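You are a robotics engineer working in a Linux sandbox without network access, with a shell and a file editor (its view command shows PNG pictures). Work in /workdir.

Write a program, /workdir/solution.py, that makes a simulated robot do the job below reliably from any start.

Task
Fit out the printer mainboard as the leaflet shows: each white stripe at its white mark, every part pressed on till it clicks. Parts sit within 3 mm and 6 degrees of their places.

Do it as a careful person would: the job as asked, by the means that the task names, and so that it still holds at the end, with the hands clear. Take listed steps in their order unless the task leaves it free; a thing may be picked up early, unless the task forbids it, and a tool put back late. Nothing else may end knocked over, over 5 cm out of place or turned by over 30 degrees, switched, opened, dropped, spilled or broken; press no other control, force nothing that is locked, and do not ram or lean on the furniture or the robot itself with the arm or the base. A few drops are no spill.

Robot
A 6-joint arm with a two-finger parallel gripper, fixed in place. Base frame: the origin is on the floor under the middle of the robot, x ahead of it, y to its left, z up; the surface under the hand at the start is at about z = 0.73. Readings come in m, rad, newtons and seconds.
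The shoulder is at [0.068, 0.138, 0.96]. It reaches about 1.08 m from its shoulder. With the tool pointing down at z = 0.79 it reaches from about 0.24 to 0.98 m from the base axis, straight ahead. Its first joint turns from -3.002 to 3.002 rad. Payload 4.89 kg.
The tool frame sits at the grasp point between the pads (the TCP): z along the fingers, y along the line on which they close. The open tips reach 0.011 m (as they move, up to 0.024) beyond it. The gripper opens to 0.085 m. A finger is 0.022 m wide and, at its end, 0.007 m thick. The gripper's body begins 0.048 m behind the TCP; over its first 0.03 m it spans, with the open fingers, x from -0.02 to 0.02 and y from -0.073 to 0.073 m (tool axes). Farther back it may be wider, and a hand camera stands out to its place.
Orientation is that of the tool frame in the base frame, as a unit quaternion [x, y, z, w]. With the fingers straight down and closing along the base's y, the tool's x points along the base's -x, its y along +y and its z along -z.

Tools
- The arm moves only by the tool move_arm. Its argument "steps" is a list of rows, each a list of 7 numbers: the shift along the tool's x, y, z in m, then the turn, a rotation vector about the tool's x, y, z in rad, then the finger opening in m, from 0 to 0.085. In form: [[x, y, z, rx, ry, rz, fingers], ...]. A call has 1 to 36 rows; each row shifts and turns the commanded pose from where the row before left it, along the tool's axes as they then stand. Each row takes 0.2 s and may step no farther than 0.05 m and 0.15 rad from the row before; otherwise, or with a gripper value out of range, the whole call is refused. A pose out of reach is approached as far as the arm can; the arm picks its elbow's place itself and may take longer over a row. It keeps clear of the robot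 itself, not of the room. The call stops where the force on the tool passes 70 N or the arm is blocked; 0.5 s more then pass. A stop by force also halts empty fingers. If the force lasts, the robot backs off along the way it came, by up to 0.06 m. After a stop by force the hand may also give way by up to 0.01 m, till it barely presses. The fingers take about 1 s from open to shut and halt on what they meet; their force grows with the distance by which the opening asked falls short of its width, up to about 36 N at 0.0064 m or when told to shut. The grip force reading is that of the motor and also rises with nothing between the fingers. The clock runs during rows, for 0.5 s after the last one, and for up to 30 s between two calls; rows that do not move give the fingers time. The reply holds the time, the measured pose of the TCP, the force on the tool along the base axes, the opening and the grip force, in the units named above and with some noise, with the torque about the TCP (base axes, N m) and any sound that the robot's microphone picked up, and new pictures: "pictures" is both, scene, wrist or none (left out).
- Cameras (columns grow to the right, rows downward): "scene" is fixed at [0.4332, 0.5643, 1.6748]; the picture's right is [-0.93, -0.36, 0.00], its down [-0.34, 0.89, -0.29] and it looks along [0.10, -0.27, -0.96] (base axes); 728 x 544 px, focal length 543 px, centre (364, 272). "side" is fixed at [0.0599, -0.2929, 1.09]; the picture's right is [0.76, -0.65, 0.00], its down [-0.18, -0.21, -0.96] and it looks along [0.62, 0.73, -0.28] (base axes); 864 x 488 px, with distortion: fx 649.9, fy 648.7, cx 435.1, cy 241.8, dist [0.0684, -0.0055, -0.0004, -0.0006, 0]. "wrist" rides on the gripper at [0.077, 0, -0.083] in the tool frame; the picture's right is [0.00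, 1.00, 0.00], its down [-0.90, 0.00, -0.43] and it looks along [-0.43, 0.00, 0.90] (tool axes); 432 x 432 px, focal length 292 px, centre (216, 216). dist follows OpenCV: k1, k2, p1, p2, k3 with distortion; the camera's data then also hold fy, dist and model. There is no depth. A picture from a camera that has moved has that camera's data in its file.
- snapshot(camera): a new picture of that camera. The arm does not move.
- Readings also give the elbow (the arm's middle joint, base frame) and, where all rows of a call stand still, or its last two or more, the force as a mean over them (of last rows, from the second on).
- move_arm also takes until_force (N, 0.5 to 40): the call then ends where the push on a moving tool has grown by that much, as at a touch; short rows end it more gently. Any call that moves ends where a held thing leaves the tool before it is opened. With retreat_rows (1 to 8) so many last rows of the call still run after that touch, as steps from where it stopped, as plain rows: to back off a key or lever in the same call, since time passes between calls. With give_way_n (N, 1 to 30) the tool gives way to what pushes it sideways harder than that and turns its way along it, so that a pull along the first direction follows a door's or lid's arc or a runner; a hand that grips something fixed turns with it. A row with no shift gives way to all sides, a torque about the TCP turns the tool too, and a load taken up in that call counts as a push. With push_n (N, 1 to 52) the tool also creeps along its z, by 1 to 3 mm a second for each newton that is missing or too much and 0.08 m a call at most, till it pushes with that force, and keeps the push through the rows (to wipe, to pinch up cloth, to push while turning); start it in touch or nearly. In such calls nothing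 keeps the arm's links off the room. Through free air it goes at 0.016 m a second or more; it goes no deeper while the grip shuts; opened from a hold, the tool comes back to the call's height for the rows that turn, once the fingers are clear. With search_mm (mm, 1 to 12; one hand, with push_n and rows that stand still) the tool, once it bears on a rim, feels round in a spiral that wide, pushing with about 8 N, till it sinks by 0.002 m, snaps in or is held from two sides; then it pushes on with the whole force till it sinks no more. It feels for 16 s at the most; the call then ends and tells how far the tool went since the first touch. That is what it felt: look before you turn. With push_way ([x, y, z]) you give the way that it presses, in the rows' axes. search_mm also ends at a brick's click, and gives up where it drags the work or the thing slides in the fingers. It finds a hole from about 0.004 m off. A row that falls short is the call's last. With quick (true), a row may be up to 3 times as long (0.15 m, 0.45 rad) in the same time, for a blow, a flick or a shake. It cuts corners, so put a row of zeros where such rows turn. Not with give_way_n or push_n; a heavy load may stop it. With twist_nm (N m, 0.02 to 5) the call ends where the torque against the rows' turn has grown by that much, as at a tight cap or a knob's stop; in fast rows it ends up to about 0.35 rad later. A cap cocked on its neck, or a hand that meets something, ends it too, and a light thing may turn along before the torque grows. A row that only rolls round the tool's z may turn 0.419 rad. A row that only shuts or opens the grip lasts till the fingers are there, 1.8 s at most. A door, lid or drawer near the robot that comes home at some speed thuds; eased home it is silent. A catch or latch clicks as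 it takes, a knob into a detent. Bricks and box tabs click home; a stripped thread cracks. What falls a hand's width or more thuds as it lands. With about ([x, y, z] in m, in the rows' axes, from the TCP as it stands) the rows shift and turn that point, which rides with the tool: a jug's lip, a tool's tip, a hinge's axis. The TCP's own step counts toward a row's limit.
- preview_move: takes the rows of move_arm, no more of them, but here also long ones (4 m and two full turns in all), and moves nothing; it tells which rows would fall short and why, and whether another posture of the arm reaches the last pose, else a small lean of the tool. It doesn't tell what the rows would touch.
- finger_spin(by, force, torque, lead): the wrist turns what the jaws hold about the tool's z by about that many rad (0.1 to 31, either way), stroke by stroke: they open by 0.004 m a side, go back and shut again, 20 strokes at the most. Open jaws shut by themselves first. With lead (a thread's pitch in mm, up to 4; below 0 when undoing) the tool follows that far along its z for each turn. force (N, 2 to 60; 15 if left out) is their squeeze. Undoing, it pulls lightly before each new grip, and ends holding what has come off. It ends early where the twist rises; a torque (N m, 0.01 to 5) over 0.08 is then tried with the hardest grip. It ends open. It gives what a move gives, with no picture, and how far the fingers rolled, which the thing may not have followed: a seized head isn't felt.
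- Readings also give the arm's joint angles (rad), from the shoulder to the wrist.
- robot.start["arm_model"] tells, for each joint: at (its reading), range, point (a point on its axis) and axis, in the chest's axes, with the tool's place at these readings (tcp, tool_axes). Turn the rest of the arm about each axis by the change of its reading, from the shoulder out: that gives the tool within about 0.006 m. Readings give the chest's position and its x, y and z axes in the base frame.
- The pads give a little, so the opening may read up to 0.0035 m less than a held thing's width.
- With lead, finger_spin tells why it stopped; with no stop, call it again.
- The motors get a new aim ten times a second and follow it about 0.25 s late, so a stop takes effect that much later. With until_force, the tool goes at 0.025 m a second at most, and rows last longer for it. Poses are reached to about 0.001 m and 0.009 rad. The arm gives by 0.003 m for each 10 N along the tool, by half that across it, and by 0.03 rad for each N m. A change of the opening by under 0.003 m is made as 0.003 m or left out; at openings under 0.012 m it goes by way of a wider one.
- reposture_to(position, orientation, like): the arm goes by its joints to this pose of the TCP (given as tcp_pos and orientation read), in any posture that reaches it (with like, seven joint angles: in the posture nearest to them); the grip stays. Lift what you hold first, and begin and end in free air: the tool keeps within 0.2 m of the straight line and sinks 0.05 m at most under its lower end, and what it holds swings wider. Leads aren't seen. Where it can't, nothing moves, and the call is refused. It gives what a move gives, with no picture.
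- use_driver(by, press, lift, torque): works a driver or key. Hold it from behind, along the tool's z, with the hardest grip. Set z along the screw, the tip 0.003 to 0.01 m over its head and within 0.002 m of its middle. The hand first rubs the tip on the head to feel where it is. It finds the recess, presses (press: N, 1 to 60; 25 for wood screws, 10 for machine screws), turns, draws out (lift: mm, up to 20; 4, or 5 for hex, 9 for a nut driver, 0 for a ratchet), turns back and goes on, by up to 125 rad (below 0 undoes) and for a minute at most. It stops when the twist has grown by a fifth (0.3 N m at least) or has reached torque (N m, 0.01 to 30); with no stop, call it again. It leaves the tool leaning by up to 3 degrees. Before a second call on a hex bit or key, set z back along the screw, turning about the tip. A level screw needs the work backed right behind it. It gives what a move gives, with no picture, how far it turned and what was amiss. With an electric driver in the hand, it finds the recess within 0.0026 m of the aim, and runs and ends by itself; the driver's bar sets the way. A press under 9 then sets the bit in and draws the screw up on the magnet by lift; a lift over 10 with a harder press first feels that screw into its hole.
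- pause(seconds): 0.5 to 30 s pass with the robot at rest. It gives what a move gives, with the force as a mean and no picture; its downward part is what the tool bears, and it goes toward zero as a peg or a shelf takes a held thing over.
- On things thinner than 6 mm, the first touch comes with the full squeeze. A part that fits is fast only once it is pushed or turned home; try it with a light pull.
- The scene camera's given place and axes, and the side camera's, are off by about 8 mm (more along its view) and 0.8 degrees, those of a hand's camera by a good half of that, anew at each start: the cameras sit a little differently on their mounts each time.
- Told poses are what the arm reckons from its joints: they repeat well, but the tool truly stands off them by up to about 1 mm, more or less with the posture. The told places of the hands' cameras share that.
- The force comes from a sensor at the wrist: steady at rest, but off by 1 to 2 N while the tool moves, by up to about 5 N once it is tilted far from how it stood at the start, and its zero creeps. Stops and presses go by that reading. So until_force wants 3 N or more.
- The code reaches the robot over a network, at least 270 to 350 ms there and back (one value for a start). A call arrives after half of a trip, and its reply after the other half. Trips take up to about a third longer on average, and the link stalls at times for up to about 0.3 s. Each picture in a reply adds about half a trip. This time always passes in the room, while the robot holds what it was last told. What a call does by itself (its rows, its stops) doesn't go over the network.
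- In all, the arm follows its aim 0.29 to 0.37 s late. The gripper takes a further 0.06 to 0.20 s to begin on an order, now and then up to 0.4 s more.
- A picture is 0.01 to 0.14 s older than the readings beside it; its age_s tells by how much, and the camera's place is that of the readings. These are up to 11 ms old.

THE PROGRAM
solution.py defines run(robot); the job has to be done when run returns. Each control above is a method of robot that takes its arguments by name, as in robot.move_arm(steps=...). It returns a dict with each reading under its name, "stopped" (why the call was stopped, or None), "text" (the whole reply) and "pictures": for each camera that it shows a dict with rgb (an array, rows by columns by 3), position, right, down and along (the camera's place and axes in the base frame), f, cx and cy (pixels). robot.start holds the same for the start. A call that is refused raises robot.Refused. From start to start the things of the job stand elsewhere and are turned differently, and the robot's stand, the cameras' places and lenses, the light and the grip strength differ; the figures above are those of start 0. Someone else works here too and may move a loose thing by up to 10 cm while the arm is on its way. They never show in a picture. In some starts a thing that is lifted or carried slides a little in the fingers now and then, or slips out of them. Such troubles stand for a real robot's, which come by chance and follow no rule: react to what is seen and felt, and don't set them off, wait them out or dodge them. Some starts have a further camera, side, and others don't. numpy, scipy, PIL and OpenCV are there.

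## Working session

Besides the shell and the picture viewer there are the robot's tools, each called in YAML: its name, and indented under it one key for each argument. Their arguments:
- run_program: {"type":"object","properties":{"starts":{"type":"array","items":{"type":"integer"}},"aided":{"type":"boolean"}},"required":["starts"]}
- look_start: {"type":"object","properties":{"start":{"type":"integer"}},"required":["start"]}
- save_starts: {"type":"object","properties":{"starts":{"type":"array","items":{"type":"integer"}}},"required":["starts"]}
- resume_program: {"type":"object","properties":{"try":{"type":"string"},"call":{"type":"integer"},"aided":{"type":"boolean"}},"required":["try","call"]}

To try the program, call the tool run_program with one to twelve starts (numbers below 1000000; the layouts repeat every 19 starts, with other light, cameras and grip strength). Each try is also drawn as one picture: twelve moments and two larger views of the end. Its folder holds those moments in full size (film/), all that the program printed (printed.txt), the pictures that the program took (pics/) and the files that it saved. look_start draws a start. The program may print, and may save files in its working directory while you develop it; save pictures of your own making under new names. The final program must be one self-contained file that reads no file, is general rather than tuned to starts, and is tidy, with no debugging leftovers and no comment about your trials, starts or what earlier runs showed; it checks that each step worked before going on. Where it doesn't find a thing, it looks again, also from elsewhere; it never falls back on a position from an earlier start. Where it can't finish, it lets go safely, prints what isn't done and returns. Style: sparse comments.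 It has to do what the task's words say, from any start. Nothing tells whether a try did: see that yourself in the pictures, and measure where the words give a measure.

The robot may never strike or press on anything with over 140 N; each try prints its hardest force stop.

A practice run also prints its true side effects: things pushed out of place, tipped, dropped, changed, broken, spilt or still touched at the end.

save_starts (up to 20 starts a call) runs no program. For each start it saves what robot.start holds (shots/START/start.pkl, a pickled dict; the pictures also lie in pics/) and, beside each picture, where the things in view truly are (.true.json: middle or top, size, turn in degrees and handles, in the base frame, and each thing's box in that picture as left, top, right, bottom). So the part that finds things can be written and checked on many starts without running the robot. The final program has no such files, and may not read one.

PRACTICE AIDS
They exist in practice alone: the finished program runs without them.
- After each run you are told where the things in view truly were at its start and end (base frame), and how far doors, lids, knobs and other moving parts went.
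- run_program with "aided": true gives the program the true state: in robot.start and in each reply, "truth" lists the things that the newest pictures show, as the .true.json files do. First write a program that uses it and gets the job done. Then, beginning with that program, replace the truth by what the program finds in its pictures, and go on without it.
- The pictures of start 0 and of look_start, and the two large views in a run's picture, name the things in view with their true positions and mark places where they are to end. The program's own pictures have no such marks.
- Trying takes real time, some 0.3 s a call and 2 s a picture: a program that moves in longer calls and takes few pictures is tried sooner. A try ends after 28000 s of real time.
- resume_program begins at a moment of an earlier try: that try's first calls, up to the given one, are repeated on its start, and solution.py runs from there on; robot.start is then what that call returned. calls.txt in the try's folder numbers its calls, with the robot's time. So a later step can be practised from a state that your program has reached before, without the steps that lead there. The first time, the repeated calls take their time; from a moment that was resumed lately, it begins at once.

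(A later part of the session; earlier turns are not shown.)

run_program:
  starts: [502846,777529,319978,925553,448337,861632,923199,813804,661887,38010,581702,968112]
  aided: false

```text
start 502846: the program ran to its end; ended at 799 s after 255 calls; force stops 0; side effects: none; picture: runs/012_start502846/film.png
truly, at the start (base frame, m): stepper driver middle [0.483, 0.607, 0.747], turned 150.0 degrees; stepper driver middle [0.682, 0.502, 0.747], turned -25.0 degrees; stepper driver middle [0.527, 0.454, 0.747], turned -58.0 degrees; stepper driver middle [0.561, 0.189, 0.747], turned 135.0 degrees; terminal block middle [0.492, 0.496, 0.748], turned 149.0 degrees; bed relay middle [0.651, 0.133, 0.75], turned 164.0 degrees; radio module middle [0.46, 0.371, 0.744], turned 177.0 degrees; fan bridge middle [0.679, 0.33, 0.759], turned -90.0 degrees
truly, at the end (base frame, m): stepper driver middle [0.59, 0.348, 0.757], turned -90.0 degrees; stepper driver middle [0.59, 0.382, 0.757], turned -90.0 degrees; stepper driver middle [0.59, 0.314, 0.757], turned -89.0 degrees; stepper driver middle [0.59, 0.28, 0.757], turned -90.0 degrees; terminal block middle [0.531, 0.386, 0.757], turned -89.0 degrees; bed relay middle [0.535, 0.331, 0.758], turned 90.0 degrees; radio module middle [0.537, 0.276, 0.754], turned -90.0 degrees; fan bridge middle [0.59, 0.331, 0.768], turned -90.0 degrees; printer mainboard middle [0.563, 0.331, 0.747], turned -90.0 degrees; printer spares board middle [0.585, 0.33, 0.737], turned -90.0 degrees; mainboard leaflet middle [0.874, 0.376, 0.863], turned -91.0 degrees
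All parts are pressed on.

start 777529: the program ran to its end; ended at 767 s after 254 calls; force stops 0; side effects: none; picture: runs/012_start777529/film.png
truly, at the start (base frame, m): stepper driver middle [0.483, 0.607, 0.747], turned 150.0 degrees; stepper driver middle [0.682, 0.502, 0.747], turned -25.0 degrees; stepper driver middle [0.527, 0.454, 0.747], turned -58.0 degrees; stepper driver middle [0.561, 0.189, 0.747], turned 135.0 degrees; terminal block middle [0.492, 0.496, 0.748], turned 149.0 degrees; bed relay middle [0.651, 0.133, 0.75], turned 164.0 degrees; radio module middle [0.46, 0.371, 0.744], turned 177.0 degrees; fan bridge middle [0.679, 0.33, 0.759], turned -90.0 degrees; printer mainboard middle [0.563, 0.33, 0.747], turned -90.0 degrees; printer spares board middle [0.585, 0.33, 0.737], turned -90.0 degrees
truly, at the end (base frame, m): stepper driver middle [0.59, 0.348, 0.757], turned -90.0 degrees; stepper driver middle [0.59, 0.382, 0.757], turned -90.0 degrees; stepper driver middle [0.59, 0.314, 0.757], turned -90.0 degrees; stepper driver middle [0.59, 0.28, 0.757], turned -90.0 degrees; terminal block middle [0.531, 0.386, 0.757], turned -90.0 degrees; bed relay middle [0.535, 0.331, 0.759], turned 90.0 degrees; radio module middle [0.537, 0.276, 0.754], turned -90.0 degrees; fan bridge middle [0.59, 0.331, 0.768], turned -90.0 degrees; printer mainboard middle [0.563, 0.331, 0.747], turned -90.0 degrees; printer spares board middle [0.585, 0.33, 0.737], turned -90.0 degrees; mainboard leaflet middle [0.874, 0.376, 0.863], turned -91.0 degrees
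All parts are pressed on.

start 319978: the program ran to its end; ended at 778 s after 259 calls; force stops 0; side effects: none; picture: runs/012_start319978/film.png
truly, at the start (base frame, m): stepper driver middle [0.475, 0.588, 0.747], turned -73.0 degrees; stepper driver middle [0.699, 0.562, 0.747], turned 54.0 degrees; stepper driver middle [0.688, 0.621, 0.747], turned 177.0 degrees; stepper driver middle [0.549, 0.658, 0.747], turned -151.0 degrees; terminal block middle [0.457, 0.393, 0.746], turned 147.0 degrees; bed relay middle [0.696, 0.232, 0.75], turned 151.0 degrees; radio module middle [0.656, 0.146, 0.746], turned -109.0 degrees; fan bridge middle [0.683, 0.432, 0.759], turned 105.0 degrees; printer mainboard middle [0.563, 0.38, 0.747], turned -90.0 degrees; printer spares board middle [0.585, 0.38, 0.737], turned -90.0 degrees
truly, at the end (base frame, m): stepper driver middle [0.591, 0.432, 0.757], turned -90.0 degrees; stepper driver middle [0.591, 0.33, 0.757], turned -90.0 degrees; stepper driver middle [0.591, 0.364, 0.757], turned -90.0 degrees; stepper driver middle [0.591, 0.398, 0.757], turned -90.0 degrees; terminal block middle [0.532, 0.436, 0.757], turned -90.0 degrees; bed relay middle [0.536, 0.381, 0.759], turned 90.0 degrees; radio module middle [0.538, 0.326, 0.754], turned -90.0 degrees; fan bridge middle [0.591, 0.381, 0.768], turned 90.0 degrees; printer mainboard middle [0.564, 0.381, 0.747], turned -90.0 degrees; printer spares board middle [0.585, 0.38, 0.737], turned -90.0 degrees; mainboard leaflet middle [0.848, 0.459, 0.863], turned -91.0 degrees
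Looking again: the stepper driver is not where it was seen
All parts are pressed on.

start 925553: the program ran to its end; ended at 808 s after 270 calls; force stops 0; side effects: none; picture: runs/012_start925553/film.png
truly, at the start (base frame, m): stepper driver middle [0.661, 0.395, 0.747], turned 177.0 degrees; stepper driver middle [0.842, 0.439, 0.747], turned -25.0 degrees; stepper driver middle [0.602, 0.458, 0.742], turned -158.0 degrees; stepper driver middle [0.8, 0.495, 0.747], turned -179.0 degrees; terminal block middle [0.681, 0.466, 0.748], turned 103.0 degrees; bed relay middle [0.747, 0.095, 0.75], turned -28.0 degrees; radio module middle [0.621, 0.049, 0.746], turned -177.0 degrees; fan bridge middle [0.746, 0.022, 0.759], turned 165.0 degrees
truly, at the end (base frame, m): stepper driver middle [0.741, 0.179, 0.757], turned -90.0 degrees; stepper driver middle [0.741, 0.281, 0.757], turned -90.0 degrees; stepper driver middle [0.741, 0.213, 0.757], turned -90.0 degrees; stepper driver middle [0.741, 0.247, 0.757], turned -90.0 degrees; terminal block middle [0.682, 0.285, 0.757], turned -90.0 degrees; bed relay middle [0.686, 0.23, 0.759], turned -90.0 degrees; radio module middle [0.688, 0.175, 0.754], turned -90.0 degrees; fan bridge middle [0.741, 0.23, 0.768], turned 90.0 degrees; printer mainboard middle [0.714, 0.23, 0.747], turned -90.0 degrees; printer spares board middle [0.735, 0.23, 0.737], turned -90.0 degrees; mainboard leaflet middle [1.008, 0.307, 0.863], turned -99.0 degrees
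All parts are pressed on.

start 448337: the program ran to its end; ended at 780 s after 255 calls; force stops 0; side effects: none; picture: runs/012_start448337/film.png
truly, at the start (base frame, m): stepper driver middle [0.595, 0.392, 0.74], turned 123.0 degrees; stepper driver middle [0.819, 0.518, 0.747], turned -125.0 degrees; stepper driver middle [0.66, 0.459, 0.747], turned 21.0 degrees; stepper driver middle [0.629, 0.537, 0.747], turned 12.0 degrees; terminal block middle [0.733, 0.452, 0.748], turned 9.0 degrees; bed relay middle [0.848, 0.16, 0.75], turned 116.0 degrees; radio module middle [0.616, 0.147, 0.746], turned 150.0 degrees; fan bridge middle [0.829, 0.33, 0.759], turned -90.0 degrees; printer mainboard middle [0.713, 0.33, 0.747], turned -90.0 degrees; printer spares board middle [0.735, 0.33, 0.737], turned -90.0 degrees
truly, at the end (base frame, m): stepper driver middle [0.741, 0.279, 0.757], turned -90.0 degrees; stepper driver middle [0.741, 0.313, 0.757], turned -90.0 degrees; stepper driver middle [0.741, 0.381, 0.757], turned -90.0 degrees; stepper driver middle [0.741, 0.347, 0.757], turned -90.0 degrees; terminal block middle [0.682, 0.385, 0.757], turned -90.0 degrees; bed relay middle [0.686, 0.33, 0.758], turned 90.0 degrees; radio module middle [0.688, 0.275, 0.754], turned -90.0 degrees; fan bridge middle [0.741, 0.33, 0.768], turned -90.0 degrees; printer mainboard middle [0.714, 0.33, 0.747], turned -90.0 degrees; printer spares board middle [0.735, 0.33, 0.737], turned -90.0 degrees; mainboard leaflet middle [1.036, 0.293, 0.863], turned -87.0 degrees
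All parts are pressed on.

start 861632: the program ran to its end; ended at 818 s after 259 calls; force stops 0; side effects: none; picture: runs/012_start861632/film.png
truly, at the start (base frame, m): stepper driver middle [0.582, 0.467, 0.747], turned 141.0 degrees; stepper driver middle [0.668, 0.446, 0.747], turned -39.0 degrees; stepper driver middle [0.589, 0.357, 0.747], turned 164.0 degrees; stepper driver middle [0.53, 0.432, 0.747], turned -4.0 degrees; terminal block middle [0.614, 0.516, 0.747], turned -125.0 degrees; bed relay middle [0.645, 0.038, 0.75], turned -92.0 degrees; radio module middle [0.656, -0.031, 0.746], turned 36.0 degrees; fan bridge middle [0.729, 0.23, 0.759], turned -90.0 degrees; printer mainboard middle [0.613, 0.23, 0.747], turned -90.0 degrees; printer spares board middle [0.635, 0.23, 0.737], turned -90.0 degrees
truly, at the end (base frame, m): stepper driver middle [0.64, 0.179, 0.757], turned -90.0 degrees; stepper driver middle [0.64, 0.247, 0.757], turned -90.0 degrees; stepper driver middle [0.64, 0.213, 0.757], turned -90.0 degrees; stepper driver middle [0.64, 0.281, 0.757], turned -90.0 degrees; terminal block middle [0.581, 0.285, 0.757], turned -90.0 degrees; bed relay middle [0.585, 0.23, 0.758], turned -90.0 degrees; radio module middle [0.587, 0.175, 0.754], turned -91.0 degrees; fan bridge middle [0.64, 0.23, 0.768], turned -90.0 degrees; printer mainboard middle [0.613, 0.23, 0.747], turned -90.0 degrees; printer spares board middle [0.635, 0.23, 0.737], turned -90.0 degrees; mainboard leaflet middle [0.893, 0.201, 0.863], turned -95.0 degrees
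Looking again: the stepper driver may have been moved
Looking again: the stepper driver may have been moved
Looking again: the stepper driver may have been moved
All parts are pressed on.

start 923199: the program ran to its end; ended at 789 s after 255 calls; force stops 0; side effects: none; picture: runs/012_start923199/film.png
truly, at the start (base frame, m): stepper driver middle [0.702, 0.558, 0.747], turned -36.0 degrees; stepper driver middle [0.769, 0.429, 0.747], turned -84.0 degrees; stepper driver middle [0.576, 0.516, 0.747], turned 55.0 degrees; stepper driver middle [0.57, 0.213, 0.747], turned -87.0 degrees; terminal block middle [0.621, 0.542, 0.748], turned 69.0 degrees; bed relay middle [0.765, 0.074, 0.75], turned -124.0 degrees; radio module middle [0.589, 0.008, 0.746], turned 14.0 degrees; fan bridge middle [0.779, 0.28, 0.759], turned -90.0 degrees
truly, at the end (base frame, m): stepper driver middle [0.69, 0.298, 0.757], turned -89.0 degrees; stepper driver middle [0.69, 0.332, 0.757], turned -90.0 degrees; stepper driver middle [0.69, 0.23, 0.757], turned -89.0 degrees; stepper driver middle [0.69, 0.264, 0.757], turned -90.0 degrees; terminal block middle [0.631, 0.335, 0.757], turned -90.0 degrees; bed relay middle [0.635, 0.28, 0.759], turned -90.0 degrees; radio module middle [0.637, 0.225, 0.754], turned -89.0 degrees; fan bridge middle [0.69, 0.281, 0.768], turned -90.0 degrees; printer mainboard middle [0.663, 0.28, 0.747], turned -90.0 degrees; printer spares board middle [0.685, 0.28, 0.737], turned -90.0 degrees; mainboard leaflet middle [0.969, 0.229, 0.863], turned -85.0 degrees
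All parts are pressed on.

start 813804: the program ran to its end; ended at 761 s after 254 calls; force stops 0; side effects: none; picture: runs/012_start813804/film.png
truly, at the start (base frame, m): stepper driver middle [0.563, 0.509, 0.747], turned -14.0 degrees; stepper driver middle [0.643, 0.401, 0.747], turned 92.0 degrees; stepper driver middle [0.707, 0.521, 0.742], turned 90.0 degrees; stepper driver middle [0.589, 0.418, 0.747], turned -142.0 degrees; terminal block middle [0.594, 0.458, 0.748], turned -178.0 degrees; bed relay middle [0.66, 0.077, 0.75], turned -86.0 degrees; radio module middle [0.547, -0.033, 0.746], turned -32.0 degrees; fan bridge middle [0.729, 0.23, 0.759], turned -90.0 degrees; printer mainboard middle [0.613, 0.23, 0.747], turned -90.0 degrees; printer spares board middle [0.635, 0.23, 0.737], turned -90.0 degrees
truly, at the end (base frame, m): stepper driver middle [0.641, 0.281, 0.757], turned -90.0 degrees; stepper driver middle [0.641, 0.213, 0.757], turned -90.0 degrees; stepper driver middle [0.641, 0.179, 0.757], turned -90.0 degrees; stepper driver middle [0.641, 0.247, 0.757], turned -90.0 degrees; terminal block middle [0.582, 0.285, 0.757], turned -90.0 degrees; bed relay middle [0.586, 0.23, 0.759], turned -90.0 degrees; radio module middle [0.588, 0.175, 0.754], turned -90.0 degrees; fan bridge middle [0.641, 0.23, 0.768], turned -90.0 degrees; printer mainboard middle [0.614, 0.23, 0.747], turned -90.0 degrees; printer spares board middle [0.635, 0.23, 0.737], turned -90.0 degrees; mainboard leaflet middle [0.912, 0.289, 0.863], turned -94.0 degrees
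All parts are pressed on.

start 661887: the program ran to its end; ended at 985 s after 327 calls; force stops 0; side effects: none; picture: runs/012_start661887/film.png
truly, at the start (base frame, m): stepper driver middle [0.564, 0.478, 0.74], turned 105.0 degrees; stepper driver middle [0.66, 0.343, 0.747], turned -170.0 degrees; stepper driver middle [0.471, 0.256, 0.747], turned -4.0 degrees; stepper driver middle [0.699, 0.406, 0.747], turned 39.0 degrees; terminal block middle [0.506, 0.34, 0.748], turned -105.0 degrees; bed relay middle [0.669, 0.029, 0.75], turned 128.0 degrees; radio module middle [0.488, 0.031, 0.746], turned 40.0 degrees; fan bridge middle [0.679, 0.18, 0.759], turned -90.0 degrees; printer mainboard middle [0.563, 0.18, 0.747], turned -90.0 degrees; printer spares board middle [0.585, 0.18, 0.737], turned -90.0 degrees
truly, at the end (base frame, m): stepper driver middle [0.59, 0.129, 0.757], turned -91.0 degrees; stepper driver middle [0.59, 0.163, 0.757], turned -90.0 degrees; stepper driver middle [0.591, 0.231, 0.757], turned -90.0 degrees; stepper driver middle [0.591, 0.197, 0.757], turned -90.0 degrees; terminal block middle [0.532, 0.235, 0.757], turned -90.0 degrees; bed relay middle [0.535, 0.18, 0.758], turned 89.0 degrees; radio module middle [0.537, 0.125, 0.754], turned -90.0 degrees; fan bridge middle [0.59, 0.18, 0.768], turned -90.0 degrees; printer mainboard middle [0.563, 0.18, 0.747], turned -90.0 degrees; printer spares board middle [0.585, 0.18, 0.737], turned -90.0 degrees; mainboard leaflet middle [0.882, 0.135, 0.863], turned -89.0 degrees
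Looking again: the stepper driver may have been moved
Looking again: stopped in row 17: the held thing left the tool; the commanded pose is now the measured one
Looking again: the radio module may have been moved
Looking again: stopped in row 4: the held thing left the tool; the commanded pose is now the measured one
All parts are pressed on.

start 38010: the program ran to its end; ended at 776 s after 255 calls; force stops 0; side effects: none; picture: runs/012_start38010/film.png
truly, at the start (base frame, m): stepper driver middle [0.474, 0.327, 0.747], turned -41.0 degrees; stepper driver middle [0.681, 0.382, 0.747], turned 48.0 degrees; stepper driver middle [0.527, 0.426, 0.747], turned -58.0 degrees; stepper driver middle [0.573, 0.445, 0.747], turned 63.0 degrees; terminal block middle [0.458, 0.437, 0.746], turned -13.0 degrees; bed relay middle [0.659, 0.005, 0.75], turned 129.0 degrees; radio module middle [0.569, 0.03, 0.746], turned -151.0 degrees; fan bridge middle [0.689, 0.245, 0.759], turned 76.0 degrees; yellow bench cloth middle [0.656, -0.283, 0.749], its own corners [[0.592, -0.216, 0.739], [0.641, -0.287, 0.73], [0.629, -0.329, 0.742], [0.71, -0.212, 0.731]], 25% lying open; printer mainboard middle [0.563, 0.18, 0.747], turned -90.0 degrees; printer spares board middle [0.585, 0.18, 0.737], turned -90.0 degrees; mainboard leaflet middle [0.87, 0.101, 0.863], turned -85.0 degrees
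truly, at the end (base frame, m): stepper driver middle [0.59, 0.129, 0.757], turned -90.0 degrees; stepper driver middle [0.59, 0.231, 0.757], turned -90.0 degrees; stepper driver middle [0.59, 0.163, 0.757], turned -90.0 degrees; stepper driver middle [0.59, 0.197, 0.757], turned -90.0 degrees; terminal block middle [0.531, 0.235, 0.757], turned -90.0 degrees; bed relay middle [0.535, 0.18, 0.758], turned 90.0 degrees; radio module middle [0.537, 0.125, 0.754], turned -90.0 degrees; fan bridge middle [0.59, 0.18, 0.768], turned 90.0 degrees; printer mainboard middle [0.563, 0.18, 0.747], turned -90.0 degrees; printer spares board middle [0.585, 0.18, 0.737], turned -90.0 degrees; mainboard leaflet middle [0.87, 0.101, 0.863], turned -85.0 degrees
All parts are pressed on.

start 581702: the program ran to its end; ended at 777 s after 255 calls; force stops 0; side effects: none; picture: runs/012_start581702/film.png
truly, at the start (base frame, m): stepper driver middle [0.518, 0.437, 0.747], turned -28.0 degrees; stepper driver middle [0.663, 0.489, 0.747], turned 135.0 degrees; stepper driver middle [0.598, 0.619, 0.743], turned 103.0 degrees; stepper driver middle [0.624, 0.155, 0.747], turned 138.0 degrees; terminal block middle [0.537, 0.5, 0.748], turned 96.0 degrees; bed relay middle [0.722, 0.165, 0.75], turned 16.0 degrees; radio module middle [0.557, 0.108, 0.746], turned 2.0 degrees; fan bridge middle [0.736, 0.428, 0.759], turned -93.0 degrees; printer mainboard middle [0.613, 0.33, 0.747], turned -90.0 degrees; printer spares board middle [0.635, 0.33, 0.737], turned -90.0 degrees; mainboard leaflet middle [0.91, 0.351, 0.863], turned -90.0 degrees; yellow bench cloth middle [0.706, -0.133, 0.749], its own corners [[0.642, -0.066, 0.739], [0.691, -0.137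, 0.73], [0.679, -0.179, 0.742], [0.76, -0.062, 0.731]], 25% lying open
truly, at the end (base frame, m): stepper driver middle [0.641, 0.348, 0.757], turned -90.0 degrees; stepper driver middle [0.641, 0.314, 0.757], turned -90.0 degrees; stepper driver middle [0.641, 0.382, 0.757], turned -90.0 degrees; stepper driver middle [0.641, 0.28, 0.757], turned -90.0 degrees; terminal block middle [0.582, 0.386, 0.757], turned -90.0 degrees; bed relay middle [0.586, 0.331, 0.758], turned 90.0 degrees; radio module middle [0.588, 0.276, 0.754], turned -90.0 degrees; fan bridge middle [0.641, 0.331, 0.768], turned -90.0 degrees; printer mainboard middle [0.614, 0.331, 0.747], turned -90.0 degrees; printer spares board middle [0.635, 0.33, 0.737], turned -90.0 degrees; mainboard leaflet middle [0.91, 0.351, 0.863], turned -90.0 degrees
All parts are pressed on.

start 968112: the program ran to its end; ended at 724 s after 255 calls; force stops 0; side effects: none; picture: runs/012_start968112/film.png
truly, at the start (base frame, m): stepper driver middle [0.47, 0.569, 0.747], turned 14.0 degrees; stepper driver middle [0.6, 0.477, 0.747], turned 165.0 degrees; stepper driver middle [0.584, 0.596, 0.747], turned 37.0 degrees; stepper driver middle [0.643, 0.594, 0.747], turned 136.0 degrees; terminal block middle [0.467, 0.318, 0.748], turned 84.0 degrees; bed relay middle [0.67, 0.147, 0.75], turned 107.0 degrees; radio module middle [0.553, 0.162, 0.746], turned 162.0 degrees; fan bridge middle [0.679, 0.33, 0.759], turned -90.0 degrees; printer mainboard middle [0.563, 0.33, 0.747], turned -90.0 degrees; printer spares board middle [0.585, 0.33, 0.737], turned -90.0 degrees
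truly, at the end (base frame, m): stepper driver middle [0.591, 0.381, 0.757], turned -90.0 degrees; stepper driver middle [0.591, 0.279, 0.757], turned -90.0 degrees; stepper driver middle [0.591, 0.347, 0.757], turned -90.0 degrees; stepper driver middle [0.591, 0.313, 0.757], turned -90.0 degrees; terminal block middle [0.532, 0.385, 0.757], turned -90.0 degrees; bed relay middle [0.536, 0.33, 0.759], turned 89.0 degrees; radio module middle [0.538, 0.275, 0.754], turned -90.0 degrees; fan bridge middle [0.591, 0.33, 0.768], turned -90.0 degrees; printer mainboard middle [0.564, 0.33, 0.747], turned -90.0 degrees; printer spares board middle [0.585, 0.33, 0.737], turned -90.0 degrees; mainboard leaflet middle [0.849, 0.226, 0.863], turned -82.0 degrees
All parts are pressed on.
```

run_program:
  starts: [312011,809989,66469,197215,142863,464844,585976,308925,200628,174695,771340,955370]
  aided: false

```text
start 312011: the program ran to its end; ended at 940 s after 309 calls; force stops 0; side effects: none; picture: runs/013_start312011/film.png
truly, at the start (base frame, m): stepper driver middle [0.521, 0.529, 0.747], turned -104.0 degrees; stepper driver middle [0.699, 0.427, 0.747], turned 4.0 degrees; stepper driver middle [0.471, 0.542, 0.747], turned -163.0 degrees; stepper driver middle [0.448, 0.259, 0.74], turned 178.0 degrees; terminal block middle [0.644, 0.555, 0.748], turned 58.0 degrees; bed relay middle [0.648, 0.408, 0.75], turned 44.0 degrees; radio module middle [0.545, 0.086, 0.746], turned -34.0 degrees; fan bridge middle [0.679, 0.28, 0.759], turned -90.0 degrees; yellow bench cloth middle [0.656, -0.183, 0.749], its own corners [[0.592, -0.116, 0.739], [0.641, -0.187, 0.73], [0.629, -0.229, 0.742], [0.71, -0.112, 0.731]], 25%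 lying open
truly, at the end (base frame, m): stepper driver middle [0.59, 0.297, 0.757], turned -90.0 degrees; stepper driver middle [0.59, 0.331, 0.757], turned -90.0 degrees; stepper driver middle [0.59, 0.263, 0.757], turned -90.0 degrees; stepper driver middle [0.59, 0.229, 0.757], turned -90.0 degrees; terminal block middle [0.531, 0.335, 0.757], turned -90.0 degrees; bed relay middle [0.535, 0.28, 0.758], turned 90.0 degrees; radio module middle [0.537, 0.225, 0.754], turned -90.0 degrees; fan bridge middle [0.59, 0.28, 0.768], turned -90.0 degrees; printer mainboard middle [0.563, 0.28, 0.747], turned -90.0 degrees; printer spares board middle [0.585, 0.28, 0.737], turned -90.0 degrees; mainboard leaflet middle [0.828, 0.233, 0.863], turned -88.0 degrees
Looking again: the stepper driver may have been moved
Looking again: no stepper driver was found
Looking again: the stepper driver may have been moved
All parts are pressed on.

start 809989: the program ran to its end; ended at 712 s after 255 calls; force stops 0; side effects: none; picture: runs/013_start809989/film.png
truly, at the start (base frame, m): stepper driver middle [0.708, 0.534, 0.747], turned -78.0 degrees; stepper driver middle [0.711, 0.47, 0.747], turned 38.0 degrees; stepper driver middle [0.614, 0.552, 0.747], turned 96.0 degrees; stepper driver middle [0.54, 0.583, 0.741], turned 100.0 degrees; terminal block middle [0.586, 0.495, 0.748], turned 71.0 degrees; bed relay middle [0.728, 0.42, 0.75], turned -76.0 degrees; radio module middle [0.552, 0.018, 0.746], turned -94.0 degrees; fan bridge middle [0.729, 0.28, 0.759], turned -90.0 degrees; printer mainboard middle [0.613, 0.28, 0.747], turned -90.0 degrees
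truly, at the end (base frame, m): stepper driver middle [0.64, 0.298, 0.757], turned -90.0 degrees; stepper driver middle [0.64, 0.332, 0.757], turned -90.0 degrees; stepper driver middle [0.64, 0.264, 0.757], turned -90.0 degrees; stepper driver middle [0.64, 0.23, 0.757], turned -89.0 degrees; terminal block middle [0.581, 0.336, 0.757], turned -90.0 degrees; bed relay middle [0.585, 0.281, 0.758], turned -90.0 degrees; radio module middle [0.587, 0.226, 0.754], turned -90.0 degrees; fan bridge middle [0.64, 0.281, 0.768], turned -90.0 degrees; printer mainboard middle [0.613, 0.281, 0.747], turned -90.0 degrees; printer spares board middle [0.635, 0.28, 0.737], turned -90.0 degrees; mainboard leaflet middle [0.927, 0.212, 0.863], turned -103.0 degrees
All parts are pressed on.

start 66469: the program ran to its end; ended at 841 s after 288 calls; force stops 0; side effects: none; picture: runs/013_start66469/film.png
truly, at the start (base frame, m): stepper driver middle [0.571, 0.357, 0.747], turned -36.0 degrees; stepper driver middle [0.672, 0.369, 0.747], turned 153.0 degrees; stepper driver middle [0.553, 0.508, 0.747], turned -128.0 degrees; stepper driver middle [0.568, 0.06, 0.747], turned -138.0 degrees; terminal block middle [0.497, 0.35, 0.738], turned 60.0 degrees; bed relay middle [0.644, 0.021, 0.75], turned -79.0 degrees; radio module middle [0.657, -0.044, 0.746], turned -99.0 degrees; fan bridge middle [0.729, 0.23, 0.759], turned -90.0 degrees; yellow bench cloth middle [0.706, -0.233, 0.749], its own corners [[0.642, -0.166, 0.739], [0.691, -0.237, 0.73], [0.679, -0.279, 0.742], [0.76, -0.162, 0.731]], 25% lying open; printer mainboard middle [0.613, 0.23, 0.747], turned -90.0 degrees; printer spares board middle [0.635, 0.23, 0.737], turned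 -90.0 degrees
truly, at the end (base frame, m): stepper driver middle [0.641, 0.282, 0.757], turned -90.0 degrees; stepper driver middle [0.641, 0.214, 0.757], turned -90.0 degrees; stepper driver middle [0.641, 0.248, 0.757], turned -90.0 degrees; stepper driver middle [0.641, 0.18, 0.757], turned -90.0 degrees; terminal block middle [0.582, 0.286, 0.757], turned -90.0 degrees; bed relay middle [0.586, 0.231, 0.758], turned -90.0 degrees; radio module middle [0.588, 0.176, 0.754], turned -91.0 degrees; fan bridge middle [0.641, 0.231, 0.768], turned -90.0 degrees; printer mainboard middle [0.614, 0.231, 0.747], turned -90.0 degrees; printer spares board middle [0.635, 0.23, 0.737], turned -90.0 degrees; mainboard leaflet middle [0.929, 0.163, 0.863], turned -93.0 degrees
Looking again: the stepper driver is not where it was seen
Looking again: stopped in row 18: the held thing left the tool; the commanded pose is now the measured one
All parts are pressed on.

start 197215: the program ran to its end; ended at 915 s after 304 calls; force stops 0; side effects: none; picture: runs/013_start197215/film.png
truly, at the start (base frame, m): stepper driver middle [0.677, 0.568, 0.747], turned -76.0 degrees; stepper driver middle [0.789, 0.525, 0.747], turned 116.0 degrees; stepper driver middle [0.673, 0.47, 0.747], turned -8.0 degrees; stepper driver middle [0.839, 0.595, 0.747], turned -36.0 degrees; terminal block middle [0.596, 0.542, 0.738], turned -108.0 degrees; bed relay middle [0.838, 0.131, 0.75], turned 16.0 degrees; radio module middle [0.689, 0.146, 0.746], turned 149.0 degrees; fan bridge middle [0.853, 0.366, 0.759], turned 95.0 degrees
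truly, at the end (base frame, m): stepper driver middle [0.741, 0.348, 0.757], turned -90.0 degrees; stepper driver middle [0.741, 0.314, 0.757], turned -90.0 degrees; stepper driver middle [0.741, 0.382, 0.757], turned -90.0 degrees; stepper driver middle [0.741, 0.28, 0.757], turned -90.0 degrees; terminal block middle [0.682, 0.386, 0.757], turned -90.0 degrees; bed relay middle [0.686, 0.331, 0.758], turned 90.0 degrees; radio module middle [0.688, 0.276, 0.754], turned -90.0 degrees; fan bridge middle [0.741, 0.331, 0.768], turned 90.0 degrees; printer mainboard middle [0.714, 0.331, 0.747], turned -90.0 degrees; printer spares board middle [0.735, 0.33, 0.737], turned -90.0 degrees; mainboard leaflet middle [1.024, 0.342, 0.863], turned -91.0 degrees
Looking again: the stepper driver may have been moved
Looking again: the stepper driver may have been moved
All parts are pressed on.

start 142863: the program ran to its end; ended at 850 s after 293 calls; force stops 0; side effects: none; picture: runs/013_start142863/film.png
truly, at the start (base frame, m): stepper driver middle [0.451, 0.523, 0.738], turned -22.0 degrees; stepper driver middle [0.701, 0.51, 0.747], turned -43.0 degrees; stepper driver middle [0.567, 0.642, 0.747], turned -3.0 degrees; stepper driver middle [0.471, 0.573, 0.747], turned 133.0 degrees; terminal block middle [0.681, 0.681, 0.738], turned 31.0 degrees; bed relay middle [0.624, 0.16, 0.75], turned 131.0 degrees; radio module middle [0.529, 0.23, 0.746], turned -73.0 degrees; fan bridge middle [0.679, 0.38, 0.759], turned -90.0 degrees; yellow bench cloth middle [0.656, -0.083, 0.749], its own corners [[0.592, -0.016, 0.739], [0.641, -0.087, 0.73], [0.629, -0.129, 0.742], [0.71, -0.012, 0.731]], 25% lying open; printer mainboard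 middle [0.563, 0.38, 0.747], turned -90.0 degrees; printer spares board middle [0.585, 0.38, 0.737], turned -90.0 degrees
truly, at the end (base frame, m): stepper driver middle [0.59, 0.431, 0.757], turned -90.0 degrees; stepper driver middle [0.59, 0.329, 0.757], turned -90.0 degrees; stepper driver middle [0.59, 0.363, 0.757], turned -90.0 degrees; stepper driver middle [0.59, 0.397, 0.757], turned -90.0 degrees; terminal block middle [0.531, 0.435, 0.757], turned -90.0 degrees; bed relay middle [0.535, 0.38, 0.759], turned 90.0 degrees; radio module middle [0.537, 0.325, 0.754], turned -90.0 degrees; fan bridge middle [0.59, 0.38, 0.768], turned -90.0 degrees; printer mainboard middle [0.563, 0.38, 0.747], turned -90.0 degrees; printer spares board middle [0.585, 0.38, 0.737], turned -90.0 degrees; mainboard leaflet middle [0.884, 0.345, 0.863], turned -89.0 degrees
Looking again: the stepper driver may have been moved
All parts are pressed on.

start 464844: the program ran to its end; ended at 844 s after 281 calls; force stops 0; side effects: none; picture: runs/013_start464844/film.png
truly, at the start (base frame, m): stepper driver middle [0.632, 0.551, 0.747], turned -76.0 degrees; stepper driver middle [0.745, 0.46, 0.747], turned 34.0 degrees; stepper driver middle [0.518, 0.6, 0.747], turned 14.0 degrees; stepper driver middle [0.552, 0.546, 0.747], turned -148.0 degrees; terminal block middle [0.704, 0.601, 0.748], turned 89.0 degrees; bed relay middle [0.766, 0.158, 0.747], turned -118.0 degrees; radio module middle [0.629, 0.128, 0.746], turned 89.0 degrees; fan bridge middle [0.729, 0.33, 0.759], turned -90.0 degrees; printer mainboard middle [0.613, 0.33, 0.747], turned -90.0 degrees; printer spares board middle [0.635, 0.33, 0.737], turned -90.0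 degrees
truly, at the end (base frame, m): stepper driver middle [0.641, 0.347, 0.757], turned -90.0 degrees; stepper driver middle [0.641, 0.381, 0.757], turned -90.0 degrees; stepper driver middle [0.641, 0.279, 0.757], turned -90.0 degrees; stepper driver middle [0.641, 0.313, 0.757], turned -90.0 degrees; terminal block middle [0.582, 0.385, 0.757], turned -90.0 degrees; bed relay middle [0.586, 0.33, 0.759], turned -89.0 degrees; radio module middle [0.588, 0.275, 0.754], turned -90.0 degrees; fan bridge middle [0.641, 0.33, 0.768], turned -90.0 degrees; printer mainboard middle [0.614, 0.33, 0.747], turned -90.0 degrees; printer spares board middle [0.635, 0.33, 0.737], turned -90.0 degrees; mainboard leaflet middle [0.925, 0.403, 0.863], turned -91.0 degrees
Looking again: stopped in row 7: the held thing left the tool; the commanded pose is now the measured one
Looking again: stopped in row 11: the held thing left the tool; the commanded pose is now the measured one
All parts are pressed on.

start 585976: the program ran to its end; ended at 941 s after 326 calls; force stops 0; side effects: none; picture: runs/013_start585976/film.png
truly, at the start (base frame, m): stepper driver middle [0.535, 0.41, 0.747], turned -20.0 degrees; stepper driver middle [0.765, 0.145, 0.742], turned 0.0 degrees; stepper driver middle [0.524, 0.579, 0.74], turned 101.0 degrees; stepper driver middle [0.543, 0.119, 0.747], turned -4.0 degrees; terminal block middle [0.569, 0.583, 0.738], turned -156.0 degrees; bed relay middle [0.646, 0.141, 0.75], turned -168.0 degrees; radio module middle [0.55, 0.006, 0.746], turned -117.0 degrees; fan bridge middle [0.774, 0.296, 0.747], turned -90.0 degrees; printer mainboard middle [0.613, 0.28, 0.747], turned -90.0 degrees; printer spares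 board middle [0.635, 0.28, 0.737], turned -90.0 degrees
truly, at the end (base frame, m): stepper driver middle [0.641, 0.331, 0.757], turned -90.0 degrees; stepper driver middle [0.641, 0.263, 0.757], turned -90.0 degrees; stepper driver middle [0.641, 0.229, 0.757], turned -90.0 degrees; stepper driver middle [0.641, 0.297, 0.757], turned -90.0 degrees; terminal block middle [0.582, 0.335, 0.757], turned -90.0 degrees; bed relay middle [0.586, 0.28, 0.758], turned -90.0 degrees; radio module middle [0.588, 0.225, 0.754], turned -90.0 degrees; fan bridge middle [0.641, 0.28, 0.768], turned 90.0 degrees; printer mainboard middle [0.614, 0.28, 0.747], turned -90.0 degrees; printer spares board middle [0.635, 0.28, 0.737], turned -90.0 degrees; mainboard leaflet middle [0.903, 0.311, 0.863], turned -92.0 degrees
All parts are pressed on.

start 308925: the program ran to its end; ended at 794 s after 262 calls; force stops 0; side effects: none; picture: runs/013_start308925/film.png
truly, at the start (base frame, m): stepper driver middle [0.509, 0.526, 0.741], turned 114.0 degrees; stepper driver middle [0.606, 0.358, 0.747], turned 76.0 degrees; stepper driver middle [0.561, 0.492, 0.747], turned 87.0 degrees; stepper driver middle [0.441, 0.48, 0.741], turned 141.0 degrees; terminal block middle [0.576, 0.084, 0.748], turned 115.0 degrees; bed relay middle [0.607, 0.014, 0.75], turned 78.0 degrees; radio module middle [0.515, 0.054, 0.746], turned -158.0 degrees; fan bridge middle [0.679, 0.23, 0.759], turned -90.0 degrees
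truly, at the end (base frame, m): stepper driver middle [0.59, 0.213, 0.757], turned -91.0 degrees; stepper driver middle [0.59, 0.281, 0.757], turned -90.0 degrees; stepper driver middle [0.59, 0.247, 0.757], turned -90.0 degrees; stepper driver middle [0.59, 0.179, 0.757], turned -90.0 degrees; terminal block middle [0.531, 0.285, 0.757], turned -90.0 degrees; bed relay middle [0.535, 0.23, 0.759], turned 90.0 degrees; radio module middle [0.537, 0.175, 0.754], turned -90.0 degrees; fan bridge middle [0.59, 0.23, 0.768], turned -90.0 degrees; printer mainboard middle [0.563, 0.23, 0.747], turned -90.0 degrees; printer spares board middle [0.585, 0.23, 0.737], turned -90.0 degrees; mainboard leaflet middle [0.869, 0.172, 0.863], turned -96.0 degrees
Looking again: the stepper driver may have been moved
All parts are pressed on.

start 200628: the program ran to its end; ended at 735 s after 254 calls; force stops 0; side effects: none; picture: runs/013_start200628/film.png
truly, at the start (base frame, m): stepper driver middle [0.571, 0.357, 0.747], turned -36.0 degrees; stepper driver middle [0.672, 0.369, 0.747], turned 153.0 degrees; stepper driver middle [0.553, 0.508, 0.747], turned -128.0 degrees; stepper driver middle [0.568, 0.06, 0.747], turned -138.0 degrees; terminal block middle [0.497, 0.35, 0.738], turned 60.0 degrees; bed relay middle [0.644, 0.021, 0.75], turned -79.0 degrees; radio module middle [0.657, -0.044, 0.746], turned -99.0 degrees; fan bridge middle [0.729, 0.23, 0.759], turned -90.0 degrees; yellow bench cloth middle [0.706, -0.233, 0.749], its own corners [[0.642, -0.166, 0.739], [0.691, -0.237, 0.73], [0.679, -0.279, 0.742], [0.76, -0.162, 0.731]], 25% lying open
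truly, at the end (base frame, m): stepper driver middle [0.641, 0.248, 0.757], turned -90.0 degrees; stepper driver middle [0.641, 0.214, 0.757], turned -90.0 degrees; stepper driver middle [0.641, 0.282, 0.757], turned -90.0 degrees; stepper driver middle [0.641, 0.18, 0.757], turned -90.0 degrees; terminal block middle [0.582, 0.286, 0.757], turned -90.0 degrees; bed relay middle [0.586, 0.231, 0.758], turned -90.0 degrees; radio module middle [0.588, 0.176, 0.754], turned -89.0 degrees; fan bridge middle [0.641, 0.231, 0.768], turned -90.0 degrees; printer mainboard middle [0.614, 0.231, 0.747], turned -90.0 degrees; printer spares board middle [0.635, 0.23, 0.737], turned -90.0 degrees; mainboard leaflet middle [0.929, 0.163, 0.863], turned -93.0 degrees
All parts are pressed on.

start 174695: the program ran to its end; ended at 785 s after 262 calls; force stops 0; side effects: none; picture: runs/013_start174695/film.png
truly, at the start (base frame, m): stepper driver middle [0.632, 0.551, 0.747], turned -76.0 degrees; stepper driver middle [0.745, 0.46, 0.747], turned 34.0 degrees; stepper driver middle [0.518, 0.6, 0.747], turned 14.0 degrees; stepper driver middle [0.552, 0.546, 0.747], turned -148.0 degrees; terminal block middle [0.704, 0.601, 0.748], turned 89.0 degrees; bed relay middle [0.766, 0.158, 0.747], turned -118.0 degrees; radio module middle [0.629, 0.128, 0.746], turned 89.0 degrees; fan bridge middle [0.729, 0.33, 0.759], turned -90.0 degrees
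truly, at the end (base frame, m): stepper driver middle [0.641, 0.347, 0.757], turned -90.0 degrees; stepper driver middle [0.641, 0.381, 0.757], turned -90.0 degrees; stepper driver middle [0.64, 0.279, 0.757], turned -90.0 degrees; stepper driver middle [0.641, 0.313, 0.757], turned -90.0 degrees; terminal block middle [0.582, 0.385, 0.757], turned -90.0 degrees; bed relay middle [0.586, 0.33, 0.758], turned -90.0 degrees; radio module middle [0.587, 0.275, 0.754], turned -89.0 degrees; fan bridge middle [0.641, 0.33, 0.768], turned -90.0 degrees; printer mainboard middle [0.614, 0.33, 0.747], turned -90.0 degrees; printer spares board middle [0.635, 0.33, 0.737], turned -90.0 degrees; mainboard leaflet middle [0.925, 0.403, 0.863], turned -91.0 degrees
Looking again: the stepper driver may have been moved
All parts are pressed on.

start 771340: the program ran to its end; ended at 1460 s after 468 calls; force stops 0; side effects: none; picture: runs/013_start771340/film.png
truly, at the start (base frame, m): stepper driver middle [0.535, 0.41, 0.747], turned -20.0 degrees; stepper driver middle [0.765, 0.145, 0.742], turned 0.0 degrees; stepper driver middle [0.524, 0.579, 0.74], turned 101.0 degrees; stepper driver middle [0.543, 0.119, 0.747], turned -4.0 degrees; terminal block middle [0.569, 0.583, 0.738], turned -156.0 degrees; bed relay middle [0.646, 0.141, 0.75], turned -168.0 degrees; radio module middle [0.55, 0.006, 0.746], turned -117.0 degrees; fan bridge middle [0.774, 0.296, 0.747], turned -90.0 degrees; printer mainboard middle [0.613, 0.28, 0.747], turned -90.0 degrees; printer spares board middle [0.635, 0.28, 0.737], turned -90.0 degrees
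truly, at the end (base frame, m): stepper driver middle [0.641, 0.331, 0.757], turned -90.0 degrees; stepper driver middle [0.641, 0.297, 0.757], turned -90.0 degrees; stepper driver middle [0.641, 0.229, 0.757], turned -90.0 degrees; stepper driver middle [0.641, 0.263, 0.757], turned -90.0 degrees; terminal block middle [0.582, 0.335, 0.757], turned -90.0 degrees; bed relay middle [0.586, 0.281, 0.758], turned -90.0 degrees; radio module middle [0.588, 0.226, 0.754], turned -90.0 degrees; fan bridge middle [0.641, 0.28, 0.768], turned 90.0 degrees; printer mainboard middle [0.614, 0.28, 0.747], turned -90.0 degrees; printer spares board middle [0.635, 0.28, 0.737], turned -90.0 degrees; mainboard leaflet middle [0.903, 0.311, 0.863], turned -92.0 degrees
Looking again: stopped in row 13: the held thing left the tool; the commanded pose is now the measured one
Looking again: no stepper driver was found
Looking again: no stepper driver was found
Looking again: no stepper driver was found
Looking again: no stepper driver was found
Looking again: the stepper driver may have been moved
Looking again: the stepper driver is not where it was seen
Looking again: no stepper driver was found
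All parts are pressed on.

start 955370: the program ran to its end; ended at 799 s after 277 calls; force stops 0; side effects: none; picture: runs/013_start955370/film.png
truly, at the start (base frame, m): stepper driver middle [0.521, 0.529, 0.747], turned -104.0 degrees; stepper driver middle [0.699, 0.427, 0.747], turned 4.0 degrees; stepper driver middle [0.471, 0.542, 0.747], turned -163.0 degrees; stepper driver middle [0.448, 0.259, 0.74], turned 178.0 degrees; terminal block middle [0.644, 0.555, 0.748], turned 58.0 degrees; bed relay middle [0.648, 0.408, 0.75], turned 44.0 degrees; radio module middle [0.545, 0.086, 0.746], turned -34.0 degrees; fan bridge middle [0.679, 0.28, 0.759], turned -90.0 degrees; printer mainboard middle [0.563, 0.28, 0.747], turned -90.0 degrees; printer spares board middle [0.585, 0.28, 0.737], turned -90.0 degrees
truly, at the end (base frame, m): stepper driver middle [0.591, 0.263, 0.757], turned -90.0 degrees; stepper driver middle [0.591, 0.331, 0.757], turned -90.0 degrees; stepper driver middle [0.591, 0.297, 0.757], turned -90.0 degrees; stepper driver middle [0.591, 0.229, 0.757], turned -90.0 degrees; terminal block middle [0.532, 0.335, 0.757], turned -90.0 degrees; bed relay middle [0.536, 0.28, 0.758], turned 90.0 degrees; radio module middle [0.538, 0.225, 0.754], turned -90.0 degrees; fan bridge middle [0.591, 0.28, 0.768], turned -90.0 degrees; printer mainboard middle [0.564, 0.28, 0.747], turned -90.0 degrees; printer spares board middle [0.585, 0.28, 0.737], turned -90.0 degrees; mainboard leaflet middle [0.828, 0.233, 0.863], turned -88.0 degrees
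Looking again: the stepper driver may have been moved
All parts are pressed on.
```

```bash
cd /workdir && cmp solution.py runs/013_start955370/solution.py && echo same; ls runs/013_start771340 runs/013_start771340/film; cat runs/013_start771340/printed.txt; echo ------; cat runs/013_start312011/printed.txt; ls runs/013_start771340/pics | wc -l
```

```text
same
runs/013_start771340:
calls.txt
film
film.png
pics
printed.txt
solution.py

runs/013_start771340/film:
00_0s.png
01_45s.png
02_102s.png
03_151s.png
04_243s.png
05_340s.png
06_522s.png
07_725s.png
08_899s.png
09_1054s.png
10_1314s.png
11_1460s.png
Looking again: stopped in row 13: the held thing left the tool; the commanded pose is now the measured one
Looking again: no stepper driver was found
Looking again: no stepper driver was found
Looking again: no stepper driver was found
Looking again: no stepper driver was found
Looking again: the stepper driver may have been moved
Looking again: the stepper driver is not where it was seen
Looking again: no stepper driver was found
All parts are pressed on.
------
Looking again: the stepper driver may have been moved
Looking again: no stepper driver was found
Looking again: the stepper driver may have been moved
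All parts are pressed on.
506
```

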